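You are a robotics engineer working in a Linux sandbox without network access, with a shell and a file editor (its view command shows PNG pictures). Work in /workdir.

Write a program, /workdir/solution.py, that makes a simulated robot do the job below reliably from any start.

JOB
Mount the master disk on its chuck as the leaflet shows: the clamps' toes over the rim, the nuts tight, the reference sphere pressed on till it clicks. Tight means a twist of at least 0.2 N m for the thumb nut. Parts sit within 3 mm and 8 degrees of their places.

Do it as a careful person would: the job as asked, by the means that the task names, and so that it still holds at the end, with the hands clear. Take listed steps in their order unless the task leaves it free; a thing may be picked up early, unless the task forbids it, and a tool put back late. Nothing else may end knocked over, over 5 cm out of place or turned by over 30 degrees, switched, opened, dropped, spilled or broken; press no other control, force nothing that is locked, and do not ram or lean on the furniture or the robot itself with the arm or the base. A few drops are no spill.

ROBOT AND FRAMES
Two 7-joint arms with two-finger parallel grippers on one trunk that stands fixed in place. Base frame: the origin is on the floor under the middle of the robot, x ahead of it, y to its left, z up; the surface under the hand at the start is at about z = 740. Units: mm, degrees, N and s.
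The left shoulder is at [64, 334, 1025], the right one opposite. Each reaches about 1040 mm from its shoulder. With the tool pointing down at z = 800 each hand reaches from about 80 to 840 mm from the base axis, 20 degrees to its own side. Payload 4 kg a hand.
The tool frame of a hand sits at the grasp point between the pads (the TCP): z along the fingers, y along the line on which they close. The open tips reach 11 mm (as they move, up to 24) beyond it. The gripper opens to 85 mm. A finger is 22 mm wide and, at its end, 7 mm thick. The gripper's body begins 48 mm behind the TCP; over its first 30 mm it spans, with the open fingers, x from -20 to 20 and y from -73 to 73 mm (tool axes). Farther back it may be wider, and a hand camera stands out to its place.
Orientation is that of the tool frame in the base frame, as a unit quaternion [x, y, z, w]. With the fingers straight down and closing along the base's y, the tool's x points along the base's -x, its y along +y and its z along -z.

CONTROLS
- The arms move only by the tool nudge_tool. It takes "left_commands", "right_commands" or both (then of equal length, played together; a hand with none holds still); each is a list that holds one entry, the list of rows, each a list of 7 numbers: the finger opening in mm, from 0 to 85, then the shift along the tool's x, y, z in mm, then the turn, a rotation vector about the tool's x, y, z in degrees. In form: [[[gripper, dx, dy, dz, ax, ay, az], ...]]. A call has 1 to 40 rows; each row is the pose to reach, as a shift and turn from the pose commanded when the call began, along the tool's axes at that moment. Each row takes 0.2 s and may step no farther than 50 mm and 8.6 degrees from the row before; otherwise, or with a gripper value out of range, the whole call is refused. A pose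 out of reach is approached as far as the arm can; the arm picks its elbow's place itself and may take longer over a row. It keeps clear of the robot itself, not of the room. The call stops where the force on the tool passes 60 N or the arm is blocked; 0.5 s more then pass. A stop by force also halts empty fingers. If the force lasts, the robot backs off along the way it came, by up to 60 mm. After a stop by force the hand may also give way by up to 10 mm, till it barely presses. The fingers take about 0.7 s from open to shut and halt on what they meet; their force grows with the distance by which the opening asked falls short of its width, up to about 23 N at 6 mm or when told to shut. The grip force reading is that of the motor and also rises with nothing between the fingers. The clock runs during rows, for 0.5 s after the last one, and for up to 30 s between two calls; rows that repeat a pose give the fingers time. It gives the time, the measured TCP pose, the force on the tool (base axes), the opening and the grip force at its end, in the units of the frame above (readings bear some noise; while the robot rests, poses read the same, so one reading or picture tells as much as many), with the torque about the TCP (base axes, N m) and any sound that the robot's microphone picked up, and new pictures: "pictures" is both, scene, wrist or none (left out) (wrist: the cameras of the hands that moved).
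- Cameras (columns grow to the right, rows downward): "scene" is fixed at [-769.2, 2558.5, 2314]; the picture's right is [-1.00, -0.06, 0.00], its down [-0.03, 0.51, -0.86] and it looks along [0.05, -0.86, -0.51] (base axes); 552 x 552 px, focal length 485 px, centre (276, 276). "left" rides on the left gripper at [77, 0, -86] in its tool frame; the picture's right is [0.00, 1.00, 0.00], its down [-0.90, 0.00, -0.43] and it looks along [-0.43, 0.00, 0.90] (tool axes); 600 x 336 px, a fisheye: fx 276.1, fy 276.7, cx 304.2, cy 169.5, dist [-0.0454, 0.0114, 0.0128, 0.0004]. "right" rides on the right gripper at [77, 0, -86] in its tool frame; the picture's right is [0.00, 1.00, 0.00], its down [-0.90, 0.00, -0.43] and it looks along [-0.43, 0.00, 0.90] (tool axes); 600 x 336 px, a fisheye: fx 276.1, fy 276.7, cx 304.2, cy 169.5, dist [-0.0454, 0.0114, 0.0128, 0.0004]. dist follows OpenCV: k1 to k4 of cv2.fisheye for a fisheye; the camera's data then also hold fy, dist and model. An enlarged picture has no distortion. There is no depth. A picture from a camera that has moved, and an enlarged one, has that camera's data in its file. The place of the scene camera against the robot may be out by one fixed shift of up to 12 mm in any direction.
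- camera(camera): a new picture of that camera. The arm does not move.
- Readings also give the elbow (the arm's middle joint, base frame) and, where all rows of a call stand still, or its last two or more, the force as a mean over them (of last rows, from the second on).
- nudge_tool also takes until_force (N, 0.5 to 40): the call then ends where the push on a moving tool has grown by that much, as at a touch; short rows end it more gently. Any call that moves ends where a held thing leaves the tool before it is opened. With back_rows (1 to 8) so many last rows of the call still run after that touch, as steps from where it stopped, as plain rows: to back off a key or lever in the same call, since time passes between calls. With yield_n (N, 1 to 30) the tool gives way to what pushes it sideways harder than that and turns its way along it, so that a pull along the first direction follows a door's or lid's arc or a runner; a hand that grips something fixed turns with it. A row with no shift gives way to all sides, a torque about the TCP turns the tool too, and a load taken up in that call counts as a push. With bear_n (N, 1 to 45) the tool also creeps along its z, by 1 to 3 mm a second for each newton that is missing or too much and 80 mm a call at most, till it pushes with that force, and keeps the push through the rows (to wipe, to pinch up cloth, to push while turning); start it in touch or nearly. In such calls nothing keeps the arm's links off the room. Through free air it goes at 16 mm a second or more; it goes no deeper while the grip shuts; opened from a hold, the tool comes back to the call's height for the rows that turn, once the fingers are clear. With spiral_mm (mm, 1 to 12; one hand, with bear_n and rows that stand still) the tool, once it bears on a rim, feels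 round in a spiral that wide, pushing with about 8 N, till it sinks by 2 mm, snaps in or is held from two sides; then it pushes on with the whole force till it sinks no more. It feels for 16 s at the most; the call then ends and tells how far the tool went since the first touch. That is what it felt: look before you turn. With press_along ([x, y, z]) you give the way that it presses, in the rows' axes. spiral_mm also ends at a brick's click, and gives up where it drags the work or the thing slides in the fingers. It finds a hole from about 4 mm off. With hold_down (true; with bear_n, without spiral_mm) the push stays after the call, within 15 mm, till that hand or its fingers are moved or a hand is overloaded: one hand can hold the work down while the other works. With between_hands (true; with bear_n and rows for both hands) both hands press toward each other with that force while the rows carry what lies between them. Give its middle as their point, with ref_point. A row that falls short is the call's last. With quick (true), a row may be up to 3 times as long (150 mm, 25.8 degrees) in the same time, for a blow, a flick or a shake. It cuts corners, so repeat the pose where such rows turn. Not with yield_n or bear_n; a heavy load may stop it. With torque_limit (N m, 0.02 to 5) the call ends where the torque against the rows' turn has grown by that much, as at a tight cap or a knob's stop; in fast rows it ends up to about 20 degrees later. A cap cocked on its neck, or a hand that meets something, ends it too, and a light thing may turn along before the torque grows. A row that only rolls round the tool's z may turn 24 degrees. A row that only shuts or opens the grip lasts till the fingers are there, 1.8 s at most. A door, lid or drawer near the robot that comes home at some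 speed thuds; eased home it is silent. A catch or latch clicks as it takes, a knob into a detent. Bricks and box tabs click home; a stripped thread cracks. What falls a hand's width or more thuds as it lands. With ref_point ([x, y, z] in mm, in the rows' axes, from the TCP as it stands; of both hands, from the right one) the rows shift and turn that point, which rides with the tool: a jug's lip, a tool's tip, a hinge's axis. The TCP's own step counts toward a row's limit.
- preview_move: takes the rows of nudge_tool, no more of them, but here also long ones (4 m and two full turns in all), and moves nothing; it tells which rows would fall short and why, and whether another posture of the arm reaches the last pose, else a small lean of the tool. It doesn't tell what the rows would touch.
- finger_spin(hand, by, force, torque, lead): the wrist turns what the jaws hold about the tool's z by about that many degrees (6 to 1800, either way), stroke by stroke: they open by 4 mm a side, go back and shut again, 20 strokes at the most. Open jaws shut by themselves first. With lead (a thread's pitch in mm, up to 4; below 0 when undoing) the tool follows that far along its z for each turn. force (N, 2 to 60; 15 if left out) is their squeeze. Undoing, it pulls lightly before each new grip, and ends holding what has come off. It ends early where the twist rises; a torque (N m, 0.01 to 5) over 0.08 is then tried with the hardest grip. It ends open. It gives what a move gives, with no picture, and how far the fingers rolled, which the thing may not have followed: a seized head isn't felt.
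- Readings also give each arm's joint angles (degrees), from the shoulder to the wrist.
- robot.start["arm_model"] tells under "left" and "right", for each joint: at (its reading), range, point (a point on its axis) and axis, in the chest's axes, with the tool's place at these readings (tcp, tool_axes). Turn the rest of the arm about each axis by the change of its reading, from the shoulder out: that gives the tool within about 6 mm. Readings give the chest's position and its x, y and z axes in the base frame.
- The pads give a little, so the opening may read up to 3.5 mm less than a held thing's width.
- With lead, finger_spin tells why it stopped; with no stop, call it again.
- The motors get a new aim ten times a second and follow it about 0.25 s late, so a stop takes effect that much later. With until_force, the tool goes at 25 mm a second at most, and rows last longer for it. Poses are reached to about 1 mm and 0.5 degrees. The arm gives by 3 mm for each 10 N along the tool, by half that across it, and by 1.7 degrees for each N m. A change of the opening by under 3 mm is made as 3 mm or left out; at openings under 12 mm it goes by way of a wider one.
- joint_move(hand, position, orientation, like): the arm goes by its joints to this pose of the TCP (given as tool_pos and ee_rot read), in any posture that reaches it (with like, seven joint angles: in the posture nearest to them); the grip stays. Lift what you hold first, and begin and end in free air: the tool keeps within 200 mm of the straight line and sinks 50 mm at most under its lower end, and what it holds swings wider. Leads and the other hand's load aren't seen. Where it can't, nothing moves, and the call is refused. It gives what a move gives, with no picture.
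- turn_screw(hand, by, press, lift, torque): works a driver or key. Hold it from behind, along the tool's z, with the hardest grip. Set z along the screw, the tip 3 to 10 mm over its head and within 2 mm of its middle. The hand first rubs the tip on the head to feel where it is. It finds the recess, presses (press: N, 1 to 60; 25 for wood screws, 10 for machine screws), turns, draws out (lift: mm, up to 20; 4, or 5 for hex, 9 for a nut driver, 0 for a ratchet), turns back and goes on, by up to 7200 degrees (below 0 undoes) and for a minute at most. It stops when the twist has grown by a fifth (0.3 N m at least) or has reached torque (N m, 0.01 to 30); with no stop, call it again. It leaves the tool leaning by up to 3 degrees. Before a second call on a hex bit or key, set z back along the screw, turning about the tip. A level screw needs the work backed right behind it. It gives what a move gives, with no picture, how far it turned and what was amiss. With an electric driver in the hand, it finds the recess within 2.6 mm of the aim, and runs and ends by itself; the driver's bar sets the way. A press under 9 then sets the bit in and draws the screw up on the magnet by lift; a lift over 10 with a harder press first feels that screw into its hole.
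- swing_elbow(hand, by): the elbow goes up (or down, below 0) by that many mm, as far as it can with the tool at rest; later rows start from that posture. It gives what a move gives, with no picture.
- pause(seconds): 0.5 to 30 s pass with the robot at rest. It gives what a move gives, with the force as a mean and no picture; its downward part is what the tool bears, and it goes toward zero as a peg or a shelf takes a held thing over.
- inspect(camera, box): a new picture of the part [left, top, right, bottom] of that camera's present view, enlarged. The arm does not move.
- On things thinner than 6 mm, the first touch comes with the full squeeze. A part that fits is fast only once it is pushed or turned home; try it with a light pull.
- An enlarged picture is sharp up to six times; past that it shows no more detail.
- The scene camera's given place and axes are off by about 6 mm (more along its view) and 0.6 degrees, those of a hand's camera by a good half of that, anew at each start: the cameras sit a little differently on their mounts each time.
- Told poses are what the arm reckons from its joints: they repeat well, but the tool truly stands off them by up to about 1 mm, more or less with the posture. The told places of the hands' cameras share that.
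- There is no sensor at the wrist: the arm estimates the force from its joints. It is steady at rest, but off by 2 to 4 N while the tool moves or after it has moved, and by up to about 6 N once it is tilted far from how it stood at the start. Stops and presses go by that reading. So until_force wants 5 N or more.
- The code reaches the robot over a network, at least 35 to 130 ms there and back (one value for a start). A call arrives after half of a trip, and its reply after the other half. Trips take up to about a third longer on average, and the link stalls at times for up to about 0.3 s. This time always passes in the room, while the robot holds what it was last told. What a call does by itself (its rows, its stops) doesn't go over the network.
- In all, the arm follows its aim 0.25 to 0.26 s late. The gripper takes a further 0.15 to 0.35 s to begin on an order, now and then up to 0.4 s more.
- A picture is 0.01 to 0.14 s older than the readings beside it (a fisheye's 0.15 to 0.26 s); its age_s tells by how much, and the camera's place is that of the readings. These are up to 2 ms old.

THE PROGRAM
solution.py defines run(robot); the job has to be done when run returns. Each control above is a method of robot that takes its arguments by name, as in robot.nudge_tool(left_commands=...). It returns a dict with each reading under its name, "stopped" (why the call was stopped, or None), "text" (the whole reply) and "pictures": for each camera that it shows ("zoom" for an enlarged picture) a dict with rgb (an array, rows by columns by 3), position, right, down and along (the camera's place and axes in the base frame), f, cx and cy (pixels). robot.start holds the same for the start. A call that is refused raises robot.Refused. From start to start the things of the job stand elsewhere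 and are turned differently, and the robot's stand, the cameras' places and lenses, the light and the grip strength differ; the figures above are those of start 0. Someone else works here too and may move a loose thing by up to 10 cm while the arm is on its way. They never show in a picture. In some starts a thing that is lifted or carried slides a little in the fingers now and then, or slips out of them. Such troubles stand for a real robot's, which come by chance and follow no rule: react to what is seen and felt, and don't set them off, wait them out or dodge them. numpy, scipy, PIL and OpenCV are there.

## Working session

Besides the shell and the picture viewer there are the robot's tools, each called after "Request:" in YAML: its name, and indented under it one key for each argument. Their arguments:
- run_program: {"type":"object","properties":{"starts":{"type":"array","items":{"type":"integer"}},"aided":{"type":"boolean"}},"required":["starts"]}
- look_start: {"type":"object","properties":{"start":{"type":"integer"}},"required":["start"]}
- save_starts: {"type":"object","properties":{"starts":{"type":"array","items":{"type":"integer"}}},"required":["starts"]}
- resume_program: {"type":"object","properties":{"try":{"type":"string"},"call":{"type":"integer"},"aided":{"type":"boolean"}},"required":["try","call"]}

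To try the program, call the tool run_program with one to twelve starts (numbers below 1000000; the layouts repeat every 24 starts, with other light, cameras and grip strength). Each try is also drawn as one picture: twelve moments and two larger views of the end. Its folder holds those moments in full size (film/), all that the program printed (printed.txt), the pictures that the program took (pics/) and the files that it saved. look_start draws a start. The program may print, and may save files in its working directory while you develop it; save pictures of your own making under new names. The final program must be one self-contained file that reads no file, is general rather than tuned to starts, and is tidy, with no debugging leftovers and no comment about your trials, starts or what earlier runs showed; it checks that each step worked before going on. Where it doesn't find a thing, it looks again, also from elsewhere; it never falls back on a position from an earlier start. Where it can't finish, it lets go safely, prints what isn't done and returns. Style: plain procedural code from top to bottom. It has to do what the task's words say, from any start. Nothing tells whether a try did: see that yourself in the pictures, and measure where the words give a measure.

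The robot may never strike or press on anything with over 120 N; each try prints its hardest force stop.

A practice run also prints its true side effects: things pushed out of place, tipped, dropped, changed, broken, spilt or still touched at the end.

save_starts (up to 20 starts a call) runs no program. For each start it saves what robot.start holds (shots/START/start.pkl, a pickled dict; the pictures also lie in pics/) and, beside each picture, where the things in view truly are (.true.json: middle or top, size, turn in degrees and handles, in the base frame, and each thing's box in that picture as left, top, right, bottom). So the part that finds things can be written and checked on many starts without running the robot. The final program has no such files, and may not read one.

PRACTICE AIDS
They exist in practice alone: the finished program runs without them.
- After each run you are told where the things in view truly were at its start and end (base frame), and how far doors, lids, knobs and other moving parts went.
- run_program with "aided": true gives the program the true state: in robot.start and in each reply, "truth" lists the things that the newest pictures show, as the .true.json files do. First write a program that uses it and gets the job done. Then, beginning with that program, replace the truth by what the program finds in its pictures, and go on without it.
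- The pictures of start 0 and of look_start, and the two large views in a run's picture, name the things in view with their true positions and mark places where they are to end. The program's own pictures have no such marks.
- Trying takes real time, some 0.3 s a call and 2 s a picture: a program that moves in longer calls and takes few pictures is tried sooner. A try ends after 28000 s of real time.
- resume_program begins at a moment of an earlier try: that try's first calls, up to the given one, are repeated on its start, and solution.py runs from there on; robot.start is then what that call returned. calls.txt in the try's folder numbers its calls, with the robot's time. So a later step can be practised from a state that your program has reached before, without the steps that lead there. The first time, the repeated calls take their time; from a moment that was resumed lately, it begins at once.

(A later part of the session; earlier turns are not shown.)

Request:
run_program:
  starts: [312,314,315,319,321,322,325,326,328,331,333,335]
  aided: false

```text
start 312: the program ran to its end; ended at 1757 s after 751 calls; force stops 0; side effects: none; picture: runs/041_start312/film.png
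truly, at the start (base frame, mm): chuck plate middle [731.0, -366.0, 765.0], turned 96.0 degrees; disk rest middle [471.0, -362.0, 752.0], turned 180.0 degrees; disk rest middle [642.0, -191.0, 752.0], turned -172.0 degrees; disk rest middle [602.0, -222.0, 752.0], turned -175.0 degrees; master disk middle [787.0, -154.0, 762.0], turned -88.0 degrees; toe clamp middle [552.0, -428.0, 753.0], turned 175.0 degrees; toe clamp middle [572.0, -347.0, 753.0], turned 171.0 degrees; toe clamp middle [558.0, -622.0, 753.0], turned 25.0 degrees; thumb nut middle [739.0, -618.0, 747.0], turned -13.0 degrees; thumb nut middle [463.0, -540.0, 747.0], turned 152.0 degrees; thumb nut middle [742.0, -569.0, 747.0], turned 70.0 degrees; reference sphere middle [662.0, -568.0, 750.0], turned -178.0 degrees; slotted holder middle [600.0, -50.0, 757.0], turned -90.0 degrees; slotted holder middle [670.0, -50.0, 757.0], turned -90.0 degrees; gold flat middle [648.0, 35.0, 768.0], turned -90.0 degrees; blue lens middle [686.0, 35.0, 768.0], turned -90.0 degrees
truly, at the end (base frame, mm): chuck plate middle [731.0, -366.0, 765.0], turned 96.0 degrees; disk rest middle [705.0, -426.0, 768.0], turned 177.0 degrees; disk rest middle [693.0, -313.0, 768.0], turned -150.0 degrees; disk rest middle [797.0, -359.0, 768.0], turned 176.0 degrees; master disk middle [732.0, -365.0, 787.0], turned -86.0 degrees; toe clamp middle [659.0, -374.0, 769.0], turned -174.0 degrees; toe clamp middle [761.0, -300.0, 769.0], turned 66.0 degrees; toe clamp middle [774.0, -424.0, 769.0], turned -54.0 degrees; thumb nut middle [779.0, -432.0, 790.0], turned 87.0 degrees; thumb nut middle [651.0, -374.0, 790.0], turned -11.0 degrees; thumb nut middle [764.0, -292.0, 790.0], turned -160.0 degrees; reference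 sphere middle [732.0, -365.0, 816.0], turned 81.0 degrees; breadboard middle [705.0, 235.0, 752.0], turned -90.0 degrees; gold flat middle [648.0, 35.0, 768.0], turned -90.0 degrees
All parts are mounted.

start 314: the program ran to its end; ended at 1617 s after 716 calls; force stops 0; side effects: none; picture: runs/041_start314/film.png
truly, at the start (base frame, mm): chuck plate middle [659.0, -351.0, 765.0], turned -90.0 degrees; disk rest middle [539.0, -187.0, 752.0], turned 163.0 degrees; disk rest middle [493.0, -394.0, 752.0], turned -116.0 degrees; disk rest middle [435.0, -223.0, 752.0], turned -111.0 degrees; master disk middle [736.0, -156.0, 763.0], turned 169.0 degrees; toe clamp middle [583.0, -494.0, 753.0], turned -77.0 degrees; toe clamp middle [431.0, -393.0, 753.0], turned 140.0 degrees; toe clamp middle [843.0, -651.0, 753.0], turned -29.0 degrees; thumb nut middle [571.0, -552.0, 747.0], turned 154.0 degrees; thumb nut middle [508.0, -525.0, 747.0], turned 7.0 degrees; thumb nut middle [485.0, -686.0, 747.0], turned -168.0 degrees; reference sphere middle [456.0, -450.0, 750.0], turned 151.0 degrees; slotted holder middle [550.0, -50.0, 757.0], turned -90.0 degrees; gold flat middle [598.0, 35.0, 768.0], turned -90.0 degrees; slotted holder middle [620.0, -50.0, 757.0], turned -90.0 degrees; blue lens middle [636.0, 35.0, 768.0], turned -90.0 degrees
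truly, at the end (base frame, mm): chuck plate middle [659.0, -352.0, 765.0], turned -90.0 degrees; disk rest middle [692.0, -295.0, 768.0], turned 156.0 degrees; disk rest middle [692.0, -409.0, 768.0], turned -118.0 degrees; disk rest middle [594.0, -351.0, 768.0], turned -121.0 degrees; master disk middle [660.0, -352.0, 787.0], turned 157.0 degrees; toe clamp middle [731.0, -352.0, 769.0], turned 0.0 degrees; toe clamp middle [622.0, -289.0, 769.0], turned 120.0 degrees; toe clamp middle [623.0, -415.0, 769.0], turned -121.0 degrees; thumb nut middle [740.0, -352.0, 790.0], turned -25.0 degrees; thumb nut middle [618.0, -281.0, 790.0], turned -167.0 degrees; thumb nut middle [618.0, -422.0, 790.0], turned 20.0 degrees; reference sphere middle [660.0, -352.0, 816.0], turned 70.0 degrees; breadboard middle [655.0, 235.0, 752.0], turned -90.0 degrees; gold flat middle [598.0, 35.0, 768.0], turned -90.0 degrees; blue lens middle [636.0, 35.0, 768.0], turned -90.0 degrees
All parts are mounted.

start 315: the program ran to its end; ended at 1646 s after 740 calls; force stops 0; side effects: none; picture: runs/041_start315/film.png
truly, at the start (base frame, mm): chuck plate middle [601.0, -420.0, 765.0], turned -83.0 degrees; disk rest middle [406.0, -212.0, 752.0], turned 179.0 degrees; disk rest middle [328.0, -304.0, 752.0], turned 79.0 degrees; disk rest middle [445.0, -403.0, 752.0], turned -102.0 degrees; master disk middle [526.0, -218.0, 765.0], turned -89.0 degrees; toe clamp middle [421.0, -570.0, 753.0], turned -53.0 degrees; toe clamp middle [743.0, -418.0, 753.0], turned 104.0 degrees; toe clamp middle [625.0, -645.0, 753.0], turned 8.0 degrees; thumb nut middle [420.0, -467.0, 747.0], turned -52.0 degrees; thumb nut middle [657.0, -598.0, 747.0],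 turned -36.0 degrees; thumb nut middle [557.0, -609.0, 747.0], turned -138.0 degrees; reference sphere middle [361.0, -537.0, 750.0], turned -47.0 degrees; gold flat middle [548.0, -15.0, 768.0], turned -90.0 degrees; slotted holder middle [500.0, -100.0, 757.0], turned -90.0 degrees; blue lens middle [586.0, -15.0, 768.0], turned -90.0 degrees; slotted holder middle [570.0, -100.0, 757.0], turned -90.0 degrees
truly, at the end (base frame, mm): chuck plate middle [602.0, -420.0, 765.0], turned -84.0 degrees; disk rest middle [537.0, -428.0, 768.0], turned 143.0 degrees; disk rest middle [628.0, -360.0, 768.0], turned 67.0 degrees; disk rest middle [641.0, -473.0, 768.0], turned -110.0 degrees; master disk middle [603.0, -419.0, 787.0], turned -108.0 degrees; toe clamp middle [573.0, -486.0, 769.0], turned -114.0 degrees; toe clamp middle [558.0, -362.0, 769.0], turned 127.0 degrees; toe clamp middle [674.0, -412.0, 769.0], turned 6.0 degrees; thumb nut middle [682.0, -411.0, 790.0], turned 123.0 degrees; thumb nut middle [569.0, -494.0, 790.0], turned 130.0 degrees; thumb nut middle [553.0, -355.0, 790.0], turned 59.0 degrees; reference sphere middle [603.0, -419.0, 816.0], turned 45.0 degrees; breadboard middle [605.0, 185.0, 752.0], turned -90.0 degrees; gold flat middle [548.0, -15.0, 768.0], turned -90.0 degrees; blue lens middle [586.0, -15.0, 768.0], turned -90.0 degrees
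All parts are mounted.

start 319: the program ran to its end; ended at 1809 s after 816 calls; force stops 0; side effects: none; picture: runs/041_start319/film.png
truly, at the start (base frame, mm): chuck plate middle [643.0, -365.0, 765.0], turned -97.0 degrees; disk rest middle [347.0, -337.0, 752.0], turned 53.0 degrees; disk rest middle [438.0, -244.0, 752.0], turned -51.0 degrees; disk rest middle [504.0, -154.0, 752.0], turned 3.0 degrees; master disk middle [669.0, -146.0, 763.0], turned -90.0 degrees; toe clamp middle [492.0, -386.0, 753.0], turned 85.0 degrees; toe clamp middle [569.0, -514.0, 753.0], turned 138.0 degrees; toe clamp middle [466.0, -496.0, 753.0], turned 48.0 degrees; thumb nut middle [675.0, -645.0, 747.0], turned 80.0 degrees; thumb nut middle [522.0, -687.0, 747.0], turned -143.0 degrees; thumb nut middle [382.0, -399.0, 747.0], turned -49.0 degrees; reference sphere middle [564.0, -640.0, 750.0], turned -178.0 degrees; slotted holder middle [500.0, -50.0, 757.0], turned -90.0 degrees; gold flat middle [548.0, 35.0, 768.0], turned -90.0 degrees; slotted holder middle [570.0, -50.0, 757.0], turned -90.0 degrees; blue lens middle [586.0, 35.0, 768.0], turned -90.0 degrees
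truly, at the end (base frame, mm): chuck plate middle [643.0, -365.0, 765.0], turned -98.0 degrees; disk rest middle [683.0, -313.0, 768.0], turned 60.0 degrees; disk rest middle [668.0, -426.0, 768.0], turned -65.0 degrees; disk rest middle [578.0, -357.0, 768.0], turned -24.0 degrees; master disk middle [642.0, -366.0, 787.0], turned -103.0 degrees; toe clamp middle [714.0, -375.0, 769.0], turned -7.0 degrees; toe clamp middle [615.0, -298.0, 769.0], turned 112.0 degrees; toe clamp middle [599.0, -422.0, 769.0], turned -128.0 degrees; thumb nut middle [593.0, -429.0, 790.0], turned -111.0 degrees; thumb nut middle [612.0, -290.0, 790.0], turned 58.0 degrees; thumb nut middle [723.0, -376.0, 790.0], turned 113.0 degrees; reference sphere middle [642.0, -366.0, 816.0], turned 122.0 degrees; breadboard middle [605.0, 235.0, 752.0], turned -90.0 degrees; gold flat middle [548.0, 35.0, 768.0], turned -90.0 degrees; blue lens middle [586.0, 35.0, 768.0], turned -90.0 degrees; white screen middle [624.0, 35.0, 768.0], turned -90.0 degrees
Setback with the rest: the fingers didn't close on the rest.
All parts are mounted.

start 321: the program ran to its end; ended at 1719 s after 753 calls; force stops 0; side effects: none; picture: runs/041_start321/film.png
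truly, at the start (base frame, mm): chuck plate middle [655.0, -430.0, 765.0], turned -90.0 degrees; disk rest middle [492.0, -267.0, 752.0], turned -1.0 degrees; disk rest middle [505.0, -350.0, 752.0], turned -61.0 degrees; disk rest middle [601.0, -197.0, 752.0], turned 24.0 degrees; master disk middle [710.0, -240.0, 765.0], turned 96.0 degrees; toe clamp middle [380.0, -532.0, 753.0], turned -126.0 degrees; toe clamp middle [601.0, -567.0, 753.0], turned -150.0 degrees; toe clamp middle [658.0, -688.0, 753.0], turned -118.0 degrees; thumb nut middle [603.0, -796.0, 747.0], turned 86.0 degrees; thumb nut middle [613.0, -749.0, 747.0], turned 121.0 degrees; thumb nut middle [767.0, -592.0, 747.0], turned 17.0 degrees; reference sphere middle [705.0, -563.0, 750.0], turned 41.0 degrees; slotted holder middle [550.0, -100.0, 757.0], turned -90.0 degrees; gold flat middle [598.0, -15.0, 768.0], turned -90.0 degrees; blue lens middle [636.0, -15.0, 768.0], turned -90.0 degrees; slotted holder middle [620.0, -100.0, 757.0], turned -90.0 degrees
truly, at the end (base frame, mm): chuck plate middle [655.0, -430.0, 765.0], turned -90.0 degrees; disk rest middle [590.0, -430.0, 768.0], turned -20.0 degrees; disk rest middle [688.0, -487.0, 768.0], turned -69.0 degrees; disk rest middle [688.0, -373.0, 768.0], turned 11.0 degrees; master disk middle [654.0, -429.0, 787.0], turned 76.0 degrees; toe clamp middle [619.0, -492.0, 769.0], turned -120.0 degrees; toe clamp middle [619.0, -367.0, 769.0], turned 120.0 degrees; toe clamp middle [728.0, -430.0, 769.0], turned 1.0 degrees; thumb nut middle [615.0, -360.0, 790.0], turned -125.0 degrees; thumb nut middle [614.0, -500.0, 790.0], turned -60.0 degrees; thumb nut middle [736.0, -430.0, 790.0], turned 83.0 degrees; reference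 sphere middle [654.0, -429.0, 816.0], turned 70.0 degrees; breadboard middle [655.0, 185.0, 752.0], turned -90.0 degrees; gold flat middle [598.0, -15.0, 768.0], turned -90.0 degrees
All parts are mounted.

start 322: the program ran to its end; ended at 1686 s after 743 calls; force stops 0; side effects: none; picture: runs/041_start322/film.png
truly, at the start (base frame, mm): chuck plate middle [611.0, -482.0, 765.0], turned -93.0 degrees; disk rest middle [391.0, -426.0, 752.0], turned -62.0 degrees; disk rest middle [474.0, -425.0, 752.0], turned -31.0 degrees; disk rest middle [338.0, -218.0, 752.0], turned -90.0 degrees; master disk middle [698.0, -257.0, 764.0], turned 84.0 degrees; toe clamp middle [622.0, -718.0, 753.0], turned 69.0 degrees; toe clamp middle [467.0, -605.0, 753.0], turned -113.0 degrees; toe clamp middle [413.0, -744.0, 753.0], turned 128.0 degrees; thumb nut middle [509.0, -341.0, 747.0], turned 168.0 degrees; thumb nut middle [547.0, -726.0, 747.0], turned -163.0 degrees; thumb nut middle [405.0, -635.0, 747.0], turned 87.0 degrees; reference sphere middle [486.0, -700.0, 750.0], turned 116.0 degrees; gold flat middle [548.0, -65.0, 768.0], turned -90.0 degrees; blue lens middle [586.0, -65.0, 768.0], turned -90.0 degrees; white screen middle [624.0, -65.0, 768.0], turned -90.0 degrees; green mirror middle [662.0, -65.0, 768.0], turned -90.0 degrees
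truly, at the end (base frame, mm): chuck plate middle [611.0, -482.0, 765.0], turned -93.0 degrees; disk rest middle [546.0, -478.0, 768.0], turned -60.0 degrees; disk rest middle [641.0, -540.0, 768.0], turned -45.0 degrees; disk rest middle [647.0, -426.0, 768.0], turned -122.0 degrees; master disk middle [611.0, -481.0, 787.0], turned 58.0 degrees; toe clamp middle [684.0, -485.0, 769.0], turned -3.0 degrees; toe clamp middle [578.0, -417.0, 769.0], turned 117.0 degrees; toe clamp middle [571.0, -543.0, 769.0], turned -123.0 degrees; thumb nut middle [692.0, -486.0, 790.0], turned -24.0 degrees; thumb nut middle [567.0, -550.0, 790.0], turned 13.0 degrees; thumb nut middle [574.0, -410.0, 790.0], turned -77.0 degrees; reference sphere middle [611.0, -481.0, 816.0], turned 80.0 degrees; breadboard middle [605.0, 135.0, 752.0], turned -90.0 degrees
All parts are mounted.

start 325: the program ran to its end; ended at 1531 s after 657 calls; force stops 0; side effects: none; picture: runs/041_start325/film.png
truly, at the start (base frame, mm): chuck plate middle [585.0, -384.0, 765.0], turned -90.0 degrees; disk rest middle [403.0, -148.0, 752.0], turned -103.0 degrees; disk rest middle [392.0, -236.0, 752.0], turned 177.0 degrees; disk rest middle [408.0, -452.0, 752.0], turned 140.0 degrees; master disk middle [576.0, -202.0, 765.0], turned 89.0 degrees; toe clamp middle [438.0, -617.0, 753.0], turned -85.0 degrees; toe clamp middle [722.0, -317.0, 753.0], turned 110.0 degrees; toe clamp middle [713.0, -558.0, 753.0], turned -31.0 degrees; thumb nut middle [631.0, -693.0, 747.0], turned 108.0 degrees; thumb nut middle [531.0, -592.0, 747.0], turned 137.0 degrees; thumb nut middle [617.0, -544.0, 747.0], turned 57.0 degrees; reference sphere middle [512.0, -529.0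, 750.0], turned -94.0 degrees; slotted holder middle [500.0, -50.0, 757.0], turned -90.0 degrees; gold flat middle [548.0, 35.0, 768.0], turned -90.0 degrees; slotted holder middle [570.0, -50.0, 757.0], turned -90.0 degrees; blue lens middle [586.0, 35.0, 768.0], turned -90.0 degrees
truly, at the end (base frame, mm): chuck plate middle [585.0, -384.0, 765.0], turned -90.0 degrees; disk rest middle [618.0, -327.0, 768.0], turned -129.0 degrees; disk rest middle [520.0, -385.0, 768.0], turned 161.0 degrees; disk rest middle [619.0, -441.0, 768.0], turned 147.0 degrees; master disk middle [585.0, -385.0, 787.0], turned 74.0 degrees; toe clamp middle [548.0, -321.0, 769.0], turned 120.0 degrees; toe clamp middle [657.0, -384.0, 769.0], turned 1.0 degrees; toe clamp middle [550.0, -447.0, 769.0], turned -120.0 degrees; thumb nut middle [545.0, -455.0, 790.0], turned -72.0 degrees; thumb nut middle [544.0, -314.0, 790.0], turned -25.0 degrees; thumb nut middle [666.0, -384.0, 790.0], turned -128.0 degrees; reference sphere middle [585.0, -385.0, 816.0], turned 73.0 degrees; breadboard middle [605.0, 235.0, 752.0], turned -90.0 degrees; gold flat middle [548.0, 35.0, 768.0], turned -90.0 degrees; blue lens middle [586.0, 35.0, 768.0], turned -90.0 degrees; white screen middle [624.0, 35.0, 768.0], turned -90.0 degrees
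All parts are mounted.

start 326: the program ran to its end; ended at 1781 s after 780 calls; force stops 0; side effects: none; picture: runs/041_start326/film.png
truly, at the start (base frame, mm): chuck plate middle [668.0, -444.0, 765.0], turned -75.0 degrees; disk rest middle [498.0, -152.0, 752.0], turned 100.0 degrees; disk rest middle [519.0, -238.0, 752.0], turned 16.0 degrees; disk rest middle [442.0, -365.0, 752.0], turned -68.0 degrees; master disk middle [629.0, -223.0, 765.0], turned 172.0 degrees; toe clamp middle [499.0, -602.0, 753.0], turned -84.0 degrees; toe clamp middle [503.0, -356.0, 753.0], turned 51.0 degrees; toe clamp middle [608.0, -643.0, 753.0], turned 0.0 degrees; thumb nut middle [646.0, -789.0, 747.0], turned -98.0 degrees; thumb nut middle [458.0, -675.0, 747.0], turned -18.0 degrees; thumb nut middle [756.0, -717.0, 747.0], turned -143.0 degrees; reference sphere middle [534.0, -683.0, 750.0], turned 133.0 degrees; slotted holder middle [550.0, -100.0, 757.0], turned -90.0 degrees; gold flat middle [598.0, -15.0, 768.0], turned -90.0 degrees; blue lens middle [636.0, -15.0, 768.0], turned -90.0 degrees; slotted holder middle [620.0, -100.0, 757.0], turned -90.0 degrees
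truly, at the end (base frame, mm): chuck plate middle [668.0, -444.0, 765.0], turned -75.0 degrees; disk rest middle [685.0, -381.0, 768.0], turned 87.0 degrees; disk rest middle [605.0, -462.0, 768.0], turned 11.0 degrees; disk rest middle [715.0, -491.0, 768.0], turned -72.0 degrees; master disk middle [668.0, -444.0, 787.0], turned 152.0 degrees; toe clamp middle [616.0, -393.0, 769.0], turned 134.0 degrees; toe clamp middle [650.0, -515.0, 769.0], turned -105.0 degrees; toe clamp middle [738.0, -426.0, 769.0], turned 15.0 degrees; thumb nut middle [648.0, -523.0, 790.0], turned -3.0 degrees; thumb nut middle [746.0, -423.0, 790.0], turned 162.0 degrees; thumb nut middle [611.0, -387.0, 790.0], turned 63.0 degrees; reference sphere middle [668.0, -444.0, 816.0], turned 83.0 degrees; breadboard middle [655.0, 185.0, 752.0], turned -90.0 degrees; gold flat middle [598.0, -15.0, 768.0], turned -90.0 degrees
All parts are mounted.

start 328: the program ran to its end; ended at 1609 s after 731 calls; force stops 0; side effects: none; picture: runs/041_start328/film.png
truly, at the start (base frame, mm): chuck plate middle [736.0, -405.0, 765.0], turned -178.0 degrees; disk rest middle [557.0, -215.0, 752.0], turned 88.0 degrees; disk rest middle [555.0, -344.0, 752.0], turned -168.0 degrees; disk rest middle [593.0, -257.0, 752.0], turned 131.0 degrees; master disk middle [770.0, -212.0, 764.0], turned -81.0 degrees; toe clamp middle [579.0, -605.0, 753.0], turned -24.0 degrees; toe clamp middle [523.0, -427.0, 753.0], turned 63.0 degrees; toe clamp middle [642.0, -644.0, 753.0], turned 46.0 degrees; thumb nut middle [520.0, -732.0, 747.0], turned 174.0 degrees; thumb nut middle [616.0, -714.0, 747.0], turned -58.0 degrees; thumb nut middle [490.0, -566.0, 747.0],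 turned -34.0 degrees; reference sphere middle [726.0, -709.0, 750.0], turned -134.0 degrees; slotted holder middle [600.0, -100.0, 757.0], turned -90.0 degrees; gold flat middle [648.0, -15.0, 768.0], turned -90.0 degrees; slotted holder middle [670.0, -100.0, 757.0], turned -90.0 degrees; blue lens middle [686.0, -15.0, 768.0], turned -90.0 degrees
truly, at the end (base frame, mm): chuck plate middle [736.0, -405.0, 765.0], turned -178.0 degrees; disk rest middle [735.0, -339.0, 768.0], turned 78.0 degrees; disk rest middle [794.0, -436.0, 768.0], turned -172.0 degrees; disk rest middle [681.0, -439.0, 768.0], turned 111.0 degrees; master disk middle [737.0, -405.0, 787.0], turned -67.0 degrees; toe clamp middle [672.0, -370.0, 769.0], turned 152.0 degrees; toe clamp middle [738.0, -478.0, 769.0], turned -88.0 degrees; toe clamp middle [798.0, -367.0, 769.0], turned 32.0 degrees; thumb nut middle [805.0, -362.0, 790.0], turned 7.0 degrees; thumb nut middle [739.0, -486.0, 790.0], turned 144.0 degrees; thumb nut middle [665.0, -366.0, 790.0], turned 156.0 degrees; reference sphere middle [737.0, -405.0, 816.0], turned 89.0 degrees; breadboard middle [705.0, 185.0, 752.0], turned -90.0 degrees
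All parts are mounted.

start 331: the program ran to its end; ended at 1734 s after 792 calls; force stops 0; side effects: none; picture: runs/041_start331/film.png
truly, at the start (base frame, mm): chuck plate middle [585.0, -388.0, 765.0], turned -108.0 degrees; disk rest middle [742.0, -411.0, 752.0], turned -168.0 degrees; disk rest middle [522.0, -159.0, 752.0], turned 126.0 degrees; disk rest middle [391.0, -426.0, 752.0], turned 158.0 degrees; master disk middle [412.0, -182.0, 757.0], turned 91.0 degrees; toe clamp middle [733.0, -616.0, 753.0], turned 85.0 degrees; toe clamp middle [466.0, -672.0, 753.0], turned -76.0 degrees; toe clamp middle [548.0, -707.0, 753.0], turned 175.0 degrees; thumb nut middle [545.0, -572.0, 747.0], turned 29.0 degrees; thumb nut middle [640.0, -563.0, 747.0], turned 9.0 degrees; thumb nut middle [685.0, -664.0, 747.0], turned -37.0 degrees; reference sphere middle [525.0, -631.0, 750.0], turned -54.0 degrees; slotted holder middle [500.0, -50.0, 757.0], turned -90.0 degrees; gold flat middle [548.0, 35.0, 768.0], turned -90.0 degrees; slotted holder middle [570.0, -50.0, 757.0], turned -90.0 degrees; blue lens middle [586.0, 35.0, 768.0], turned -90.0 degrees
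truly, at the end (base frame, mm): chuck plate middle [585.0, -388.0, 765.0], turned -108.0 degrees; disk rest middle [634.0, -345.0, 768.0], turned -148.0 degrees; disk rest middle [523.0, -368.0, 768.0], turned 94.0 degrees; disk rest middle [599.0, -453.0, 768.0], turned 164.0 degrees; master disk middle [586.0, -389.0, 787.0], turned 60.0 degrees; toe clamp middle [571.0, -317.0, 769.0], turned 102.0 degrees; toe clamp middle [653.0, -410.0, 769.0], turned -18.0 degrees; toe clamp middle [531.0, -436.0, 769.0], turned -138.0 degrees; thumb nut middle [662.0, -414.0, 790.0], turned -156.0 degrees; thumb nut middle [568.0, -309.0, 790.0], turned -162.0 degrees; thumb nut middle [525.0, -442.0, 790.0], turned 150.0 degrees; reference sphere middle [586.0, -389.0, 816.0], turned 59.0 degrees; breadboard middle [605.0, 235.0, 752.0], turned -90.0 degrees; gold flat middle [548.0, 35.0, 768.0], turned -90.0 degrees; blue lens middle [586.0, 35.0, 768.0], turned -90.0 degrees; white screen middle [624.0, 35.0, 768.0], turned -90.0 degrees
Setback with the clamp: the part slipped out of the fingers.
All parts are mounted.

start 333: the program ran to its end; ended at 1817 s after 809 calls; force stops 0; side effects: none; picture: runs/041_start333/film.png
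truly, at the start (base frame, mm): chuck plate middle [652.0, -392.0, 765.0], turned -87.0 degrees; disk rest middle [446.0, -314.0, 752.0], turned -179.0 degrees; disk rest middle [501.0, -277.0, 752.0], turned -131.0 degrees; disk rest middle [396.0, -545.0, 752.0], turned -179.0 degrees; master disk middle [618.0, -159.0, 763.0], turned -96.0 degrees; toe clamp middle [468.0, -469.0, 753.0], turned 112.0 degrees; toe clamp middle [382.0, -416.0, 753.0], turned 25.0 degrees; toe clamp middle [587.0, -549.0, 753.0], turned -146.0 degrees; thumb nut middle [651.0, -562.0, 747.0], turned -109.0 degrees; thumb nut middle [499.0, -539.0, 747.0], turned -4.0 degrees; thumb nut middle [602.0, -615.0, 747.0], turned -139.0 degrees; reference sphere middle [420.0, -705.0, 750.0], turned 61.0 degrees; slotted holder middle [500.0, -50.0, 757.0], turned -90.0 degrees; gold flat middle [548.0, 35.0, 768.0], turned -90.0 degrees; blue lens middle [586.0, 35.0, 768.0], turned -90.0 degrees; slotted holder middle [570.0, -50.0, 757.0], turned -90.0 degrees
truly, at the end (base frame, mm): chuck plate middle [652.0, -392.0, 765.0], turned -87.0 degrees; disk rest middle [688.0, -448.0, 768.0], turned 161.0 degrees; disk rest middle [587.0, -395.0, 768.0], turned -148.0 degrees; disk rest middle [683.0, -334.0, 768.0], turned -144.0 degrees; master disk middle [652.0, -393.0, 787.0], turned -112.0 degrees; toe clamp middle [614.0, -331.0, 769.0], turned 123.0 degrees; toe clamp middle [619.0, -456.0, 769.0], turned -117.0 degrees; toe clamp middle [724.0, -389.0, 769.0], turned 3.0 degrees; thumb nut middle [733.0, -389.0, 790.0], turned 71.0 degrees; thumb nut middle [609.0, -324.0, 790.0], turned -179.0 degrees; thumb nut middle [615.0, -464.0, 790.0], turned 42.0 degrees; reference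 sphere middle [652.0, -393.0, 816.0], turned -121.0 degrees; breadboard middle [605.0, 235.0, 752.0], turned -90.0 degrees; gold flat middle [548.0, 35.0, 768.0], turned -90.0 degrees; blue lens middle [586.0, 35.0, 768.0], turned -90.0 degrees; white screen middle [624.0, 35.0, 768.0], turned -90.0 degrees
Setback with the sphere: the part slipped out of the fingers.
All parts are mounted.

start 335: the program ran to its end; ended at 1590 s after 732 calls; force stops 0; side effects: none; picture: runs/041_start335/film.png
truly, at the start (base frame, mm): chuck plate middle [616.0, -383.0, 765.0], turned -91.0 degrees; disk rest middle [422.0, -342.0, 752.0], turned -98.0 degrees; disk rest middle [417.0, -207.0, 752.0], turned -148.0 degrees; disk rest middle [627.0, -556.0, 752.0], turned 25.0 degrees; master disk middle [609.0, -185.0, 763.0], turned -76.0 degrees; toe clamp middle [548.0, -554.0, 753.0], turned -93.0 degrees; toe clamp middle [453.0, -556.0, 753.0], turned 101.0 degrees; toe clamp middle [730.0, -531.0, 753.0], turned 82.0 degrees; thumb nut middle [541.0, -723.0, 747.0], turned -30.0 degrees; thumb nut middle [478.0, -388.0, 747.0], turned -172.0 degrees; thumb nut middle [468.0, -502.0, 747.0], turned 96.0 degrees; reference sphere middle [812.0, -653.0, 750.0], turned 170.0 degrees; slotted holder middle [500.0, -50.0, 757.0], turned -90.0 degrees; gold flat middle [548.0, 35.0, 768.0], turned -90.0 degrees; slotted holder middle [570.0, -50.0, 757.0], turned -90.0 degrees; blue lens middle [586.0, 35.0, 768.0], turned -90.0 degrees
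truly, at the end (base frame, mm): chuck plate middle [616.0, -383.0, 765.0], turned -91.0 degrees; disk rest middle [551.0, -382.0, 768.0], turned -98.0 degrees; disk rest middle [650.0, -327.0, 768.0], turned -172.0 degrees; disk rest middle [648.0, -440.0, 768.0], turned 64.0 degrees; master disk middle [616.0, -383.0, 787.0], turned -91.0 degrees; toe clamp middle [580.0, -320.0, 769.0], turned 119.0 degrees; toe clamp middle [579.0, -446.0, 769.0], turned -121.0 degrees; toe clamp middle [689.0, -384.0, 769.0], turned -1.0 degrees; thumb nut middle [574.0, -453.0, 790.0], turned 151.0 degrees; thumb nut middle [576.0, -313.0, 790.0], turned -6.0 degrees; thumb nut middle [697.0, -384.0, 790.0], turned -85.0 degrees; reference sphere middle [616.0, -383.0, 816.0], turned 119.0 degrees; breadboard middle [605.0, 235.0, 752.0], turned -90.0 degrees; gold flat middle [548.0, 35.0, 768.0], turned -90.0 degrees; blue lens middle [586.0, 35.0, 768.0], turned -90.0 degrees; white screen middle [624.0, 35.0, 768.0], turned -90.0 degrees
All parts are mounted.
```

```bash
cd /workdir; cmp solution.py dev/final_041.py && echo same; cat runs/041_start*/printed.txt | sort | uniq -c; ls runs/041_start333 runs/041_start333/film; python3 - <<'E'
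import numpy as np
# plate x,y,yaw ; rests ; disk ; clamps(x,y,yaw) ; nuts ; sphere
D={312:((731,-366,96),[(705,-426),(693,-313),(797,-359)],(732,-365),[(659,-374,-174),(761,-300,66),(774,-424,-54)],[(779,-432),(651,-374),(764,-292)]),
314:((659,-352,-90),[(692,-295),(692,-409),(594,-351)],(660,-352),[(731,-352,0),(622,-289,120),(623,-415,-121)],[(740,-352),(618,-281),(618,-422)]),
315:((602,-420,-84),[(537,-428),(628,-360),(641,-473)],(603,-419),[(573,-486,-114),(558,-362,127),(674,-412,6)],[(682,-411),(569,-494),(553,-355)]),
319:((643,-365,-98),[(683,-313),(668,-426),(578,-357)],(642,-366),[(714,-375,-7),(615,-298,112),(599,-422,-128)],[(593,-429),(612,-290),(723,-376)]),
321:((655,-430,-90),[(590,-430),(688,-487),(688,-373)],(654,-429),[(619,-492,-120),(619,-367,120),(728,-430,1)],[(615,-360),(614,-500),(736,-430)]),
322:((611,-482,-93),[(546,-478),(641,-540),(647,-426)],(611,-481),[(684,-485,-3),(578,-417,117),(571,-543,-123)],[(692,-486),(567,-550),(574,-410)]),
325:((585,-384,-90),[(618,-327),(520,-385),(619,-441)],(585,-385),[(548,-321,120),(657,-384,1),(550,-447,-120)],[(545,-455),(544,-314),(666,-384)]),
326:((668,-444,-75),[(685,-381),(605,-462),(715,-491)],(668,-444),[(616,-393,134),(650,-515,-105),(738,-426,15)],[(648,-523),(746,-423),(611,-387)]),
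328:((736,-405,-178),[(735,-339),(794,-436),(681,-439)],(737,-405),[(672,-370,152),(738,-478,-88),(798,-367,32)],[(805,-362),(739,-486),(665,-366)]),
331:((585,-388,-108),[(634,-345),(523,-368),(599,-453)],(586,-389),[(571,-317,102),(653,-410,-18),(531,-436,-138)],[(662,-414),(568,-309),(525,-442)]),
333:((652,-392,-87),[(688,-448),(587,-395),(683,-334)],(652,-393),[(614,-331,123),(619,-456,-117),(724,-389,3)],[(733,-389),(609,-324),(615,-464)]),
335:((616,-383,-91),[(551,-382),(650,-327),(648,-440)],(616,-383),[(580,-320,119),(579,-446,-121),(689,-384,-1)],[(574,-453),(576,-313),(697,-384)])}
for k,(p,r,d,c,n) in D.items():
    ring=lambda R,a0:np.array([(p[0]+R*np.cos(np.radians(p[2]+a0+120*i)),p[1]+R*np.sin(np.radians(p[2]+a0+120*i))) for i in range(3)])
    off=lambda pts,q:max(np.linalg.norm(q-np.array(x[:2]),axis=1).min() for x in pts)
    print(k,'rest %.1f disk %.1f clamp %.1f / %d deg nut %.1f'%(off(r,ring(65.5,150)),np.hypot(d[0]-p[0],d[1]-p[1]),off(c,ring(72.5,90)),max(abs((x[2]-p[2]-90+60)%120-60) for x in c),off(n,ring(81,90))))
E
```

```text
same
     12 All parts are mounted.
      1 Setback with the clamp: the part slipped out of the fingers.
      1 Setback with the rest: the fingers didn't close on the rest.
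      1 Setback with the sphere: the part slipped out of the fingers.
runs/041_start333:
calls.txt
film
film.png
pics
printed.txt
solution.py

runs/041_start333/film:
00_0s.png
01_60s.png
02_115s.png
03_164s.png
04_272s.png
05_428s.png
06_660s.png
07_862s.png
08_1065s.png
09_1248s.png
10_1540s.png
11_1817s.png
312 rest 0.9 disk 1.4 clamp 0.8 / 0 deg nut 0.7
314 rest 1.1 disk 1.0 clamp 0.8 / 1 deg nut 1.0
315 rest 1.2 disk 1.4 clamp 1.5 / 1 deg nut 1.5
319 rest 1.1 disk 1.4 clamp 0.9 / 1 deg nut 0.7
321 rest 0.5 disk 1.4 clamp 0.8 / 1 deg nut 0.5
322 rest 1.1 disk 1.0 clamp 1.0 / 0 deg nut 0.3
325 rest 1.3 disk 1.0 clamp 1.3 / 1 deg nut 1.0
326 rest 1.1 disk 0.0 clamp 1.2 / 1 deg nut 1.2
328 rest 1.4 disk 1.0 clamp 1.0 / 0 deg nut 1.1
331 rest 1.0 disk 1.4 clamp 1.1 / 0 deg nut 1.0
333 rest 1.3 disk 1.0 clamp 1.5 / 0 deg nut 1.2
335 rest 0.5 disk 0.0 clamp 0.9 / 0 deg nut 1.1
```

View /workdir/runs/041_start333/film.png

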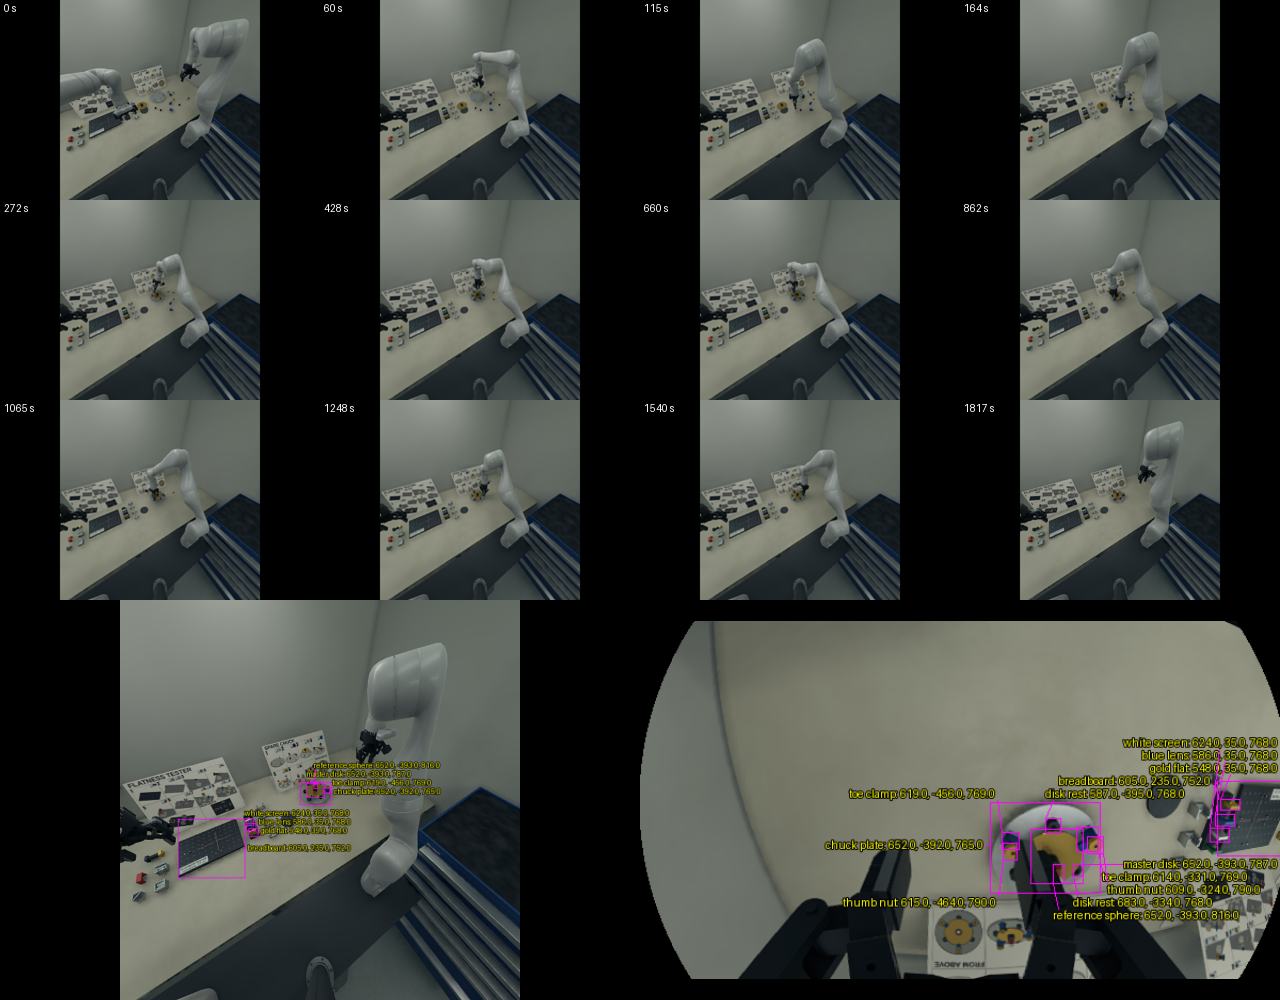

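```bash
cd /workdir; head -5 runs/041_start319/calls.txt; grep -c . runs/041_start319/calls.txt; ls runs/041_start319/pics | grep png | head -40 | tr '\n' ' '; python3 - <<'E'
import glob
from PIL import Image,ImageDraw
ds=sorted(glob.glob('/workdir/runs/041_start*')); W=Image.new('RGB',(1400,1050))
for i,d in enumerate(ds):
    f=sorted(glob.glob(d+'/pics/*zoom*.png'))[-1]; im=Image.open(f).convert('RGB').resize((350,350)); ImageDraw.Draw(im).text((4,4),d[-3:],fill='yellow'); W.paste(im,(350*(i%4),350*(i//4)))
W.save('/workdir/pics/end41.png')
E
grep -n -i "torque\|click\|snap" runs/041_start319/calls.txt | tail -5
```

```text
1 3.0 s nudge_tool
2 4.2 s nudge_tool
3 5.8 s nudge_tool
4 6.8 s pause
5 6.9 s camera
816
000_left.png 000_right.png 000_scene.png 006_right.png 009_right.png 013_right.png 016_right.png 020_right.png 023_right.png 027_zoom.png 031_zoom.png 035_zoom.png 039_zoom.png 046_zoom.png 050_zoom.png 061_zoom.png 074_zoom.png 079_zoom.png 083_zoom.png 094_zoom.png 104_zoom.png 109_zoom.png 112_zoom.png 126_right.png 129_right.png 132_right.png 135_right.png 139_right.png 142_right.png 145_zoom.png 151_zoom.png 155_zoom.png 159_zoom.png 169_zoom.png 181_zoom.png 186_zoom.png 189_zoom.png 199_zoom.png 210_zoom.png 214_zoom.png 
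```

View /workdir/pics/end41.png

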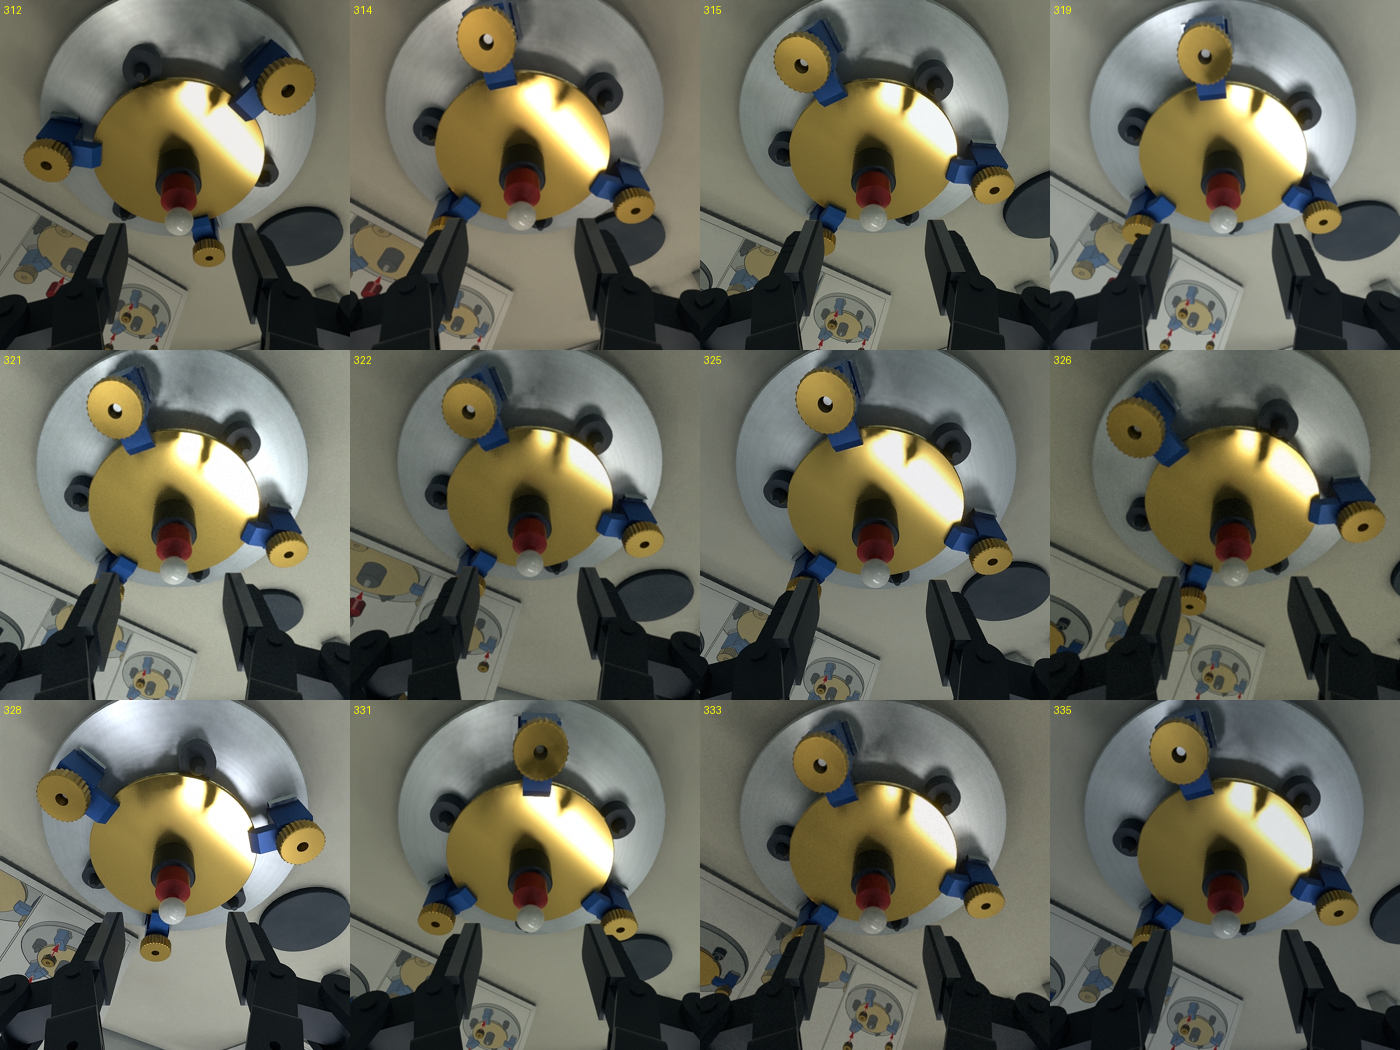

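```bash
cd /workdir; sed -n 108,126p runs/041_start319/calls.txt | tr '\n' ';'; python3 - <<'E'
from PIL import Image,ImageDraw
W=Image.new('RGB',(1400,350))
for i,n in enumerate(('109','112','151','155')):
    im=Image.open(f'/workdir/runs/041_start319/pics/{n}_zoom.png').convert('RGB').resize((350,350)); ImageDraw.Draw(im).text((4,4),n,fill='yellow'); W.paste(im,(350*i,0))
W.save('/workdir/pics/m319.png')
E
echo; grep -n "#" solution.py | cut -c1-130
```

```text
108 178.9 s pause;109 178.9 s camera;110 181.1 s nudge_tool;111 182.1 s pause;112 182.2 s camera;113 183.7 s nudge_tool;114 184.7 s pause;115 184.8 s camera;116 186.4 s nudge_tool;117 187.4 s pause;118 187.4 s camera;119 190.9 s nudge_tool;120 192.0 s pause;121 192.0 s inspect;122 198.1 s nudge_tool;123 199.3 s nudge_tool;124 200.8 s nudge_tool;125 201.8 s pause;126 201.8 s inspect;
16:BENCH = 740.0                            # nominal height of the bench
18:WRIST = 310.0                            # from the TCP back to the middle of the wrist
19:REACH = (265.0, 718.0)                   # comfortable distances of the wrist from the shoulder
20:AREA = (250, 930, -860, -50)             # x and y limits of the search
21:CELL = 2.0                               # side of a cell of the survey maps
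22:WORK_BOX = [164, 20, 444, 300]           # the part of the hand's picture that holds grip and goal
23:PLATE_BOX = [154, 0, 454, 290]           # the part of it that holds the whole plate
24:TIGHT, FIRM, LEAST = 0.3, 0.45, 0.21     # a nut's twist in N m: to stand, at most, and if the fingers slip first
25:STROKE = 112.0                           # one turning stroke on a nut
26:THREAD = 2160.0                          # a nut's way down its stud: six turns of 1 mm
27:SLANT = 0.12                             # how far the arm bends outward for each mm that it gives under a press
35:# ---------------------------------------------------------------- geometry
86:# ---------------------------------------------------------------- shapes
136:# The leaflet's steps: each part with its seat in the plate's frame.
183:# For each part: width in the grip, heights over its foot of the finger tips and of the middle of its hold,
184:# and how far over its seat its foot meets the pin, stud or cones.
236:# ---------------------------------------------------------------- measuring in pictures
237:# A view is a picture's data, with "tool" (the tool's pose), "eye" (the camera's pose) and "covers"
238:# (shapes and poses of what hides other things in it).
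383:# ---------------------------------------------------------------- the arm
384:# The state s holds the robot, its last reply, the camera's mount and what is known of the parts.
561:# ---------------------------------------------------------------- finding the things
787:# ---------------------------------------------------------------- picking up
788:# A loose part's pose is its place, a frame on the surface under its hold, times its lie in that.
1110:# ---------------------------------------------------------------- mounting
1297:# ---------------------------------------------------------------- the job
```

View /workdir/pics/m319.png

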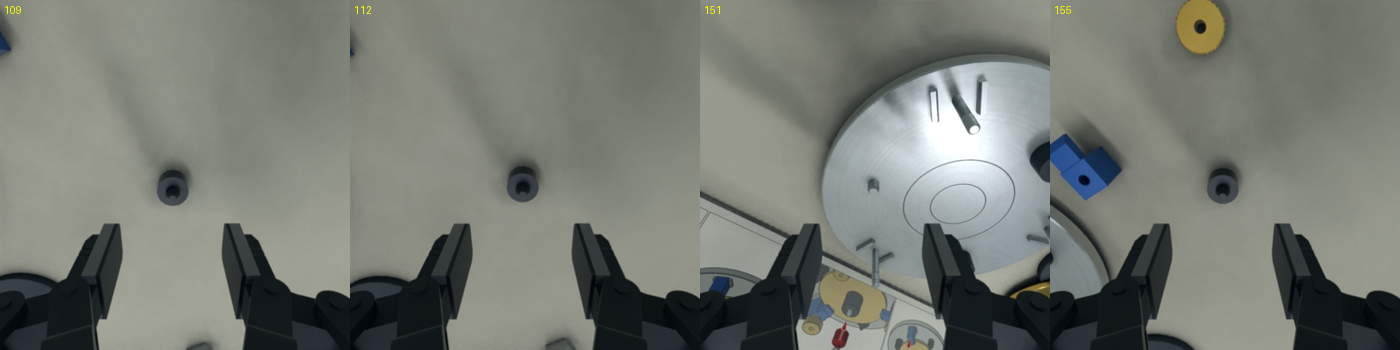

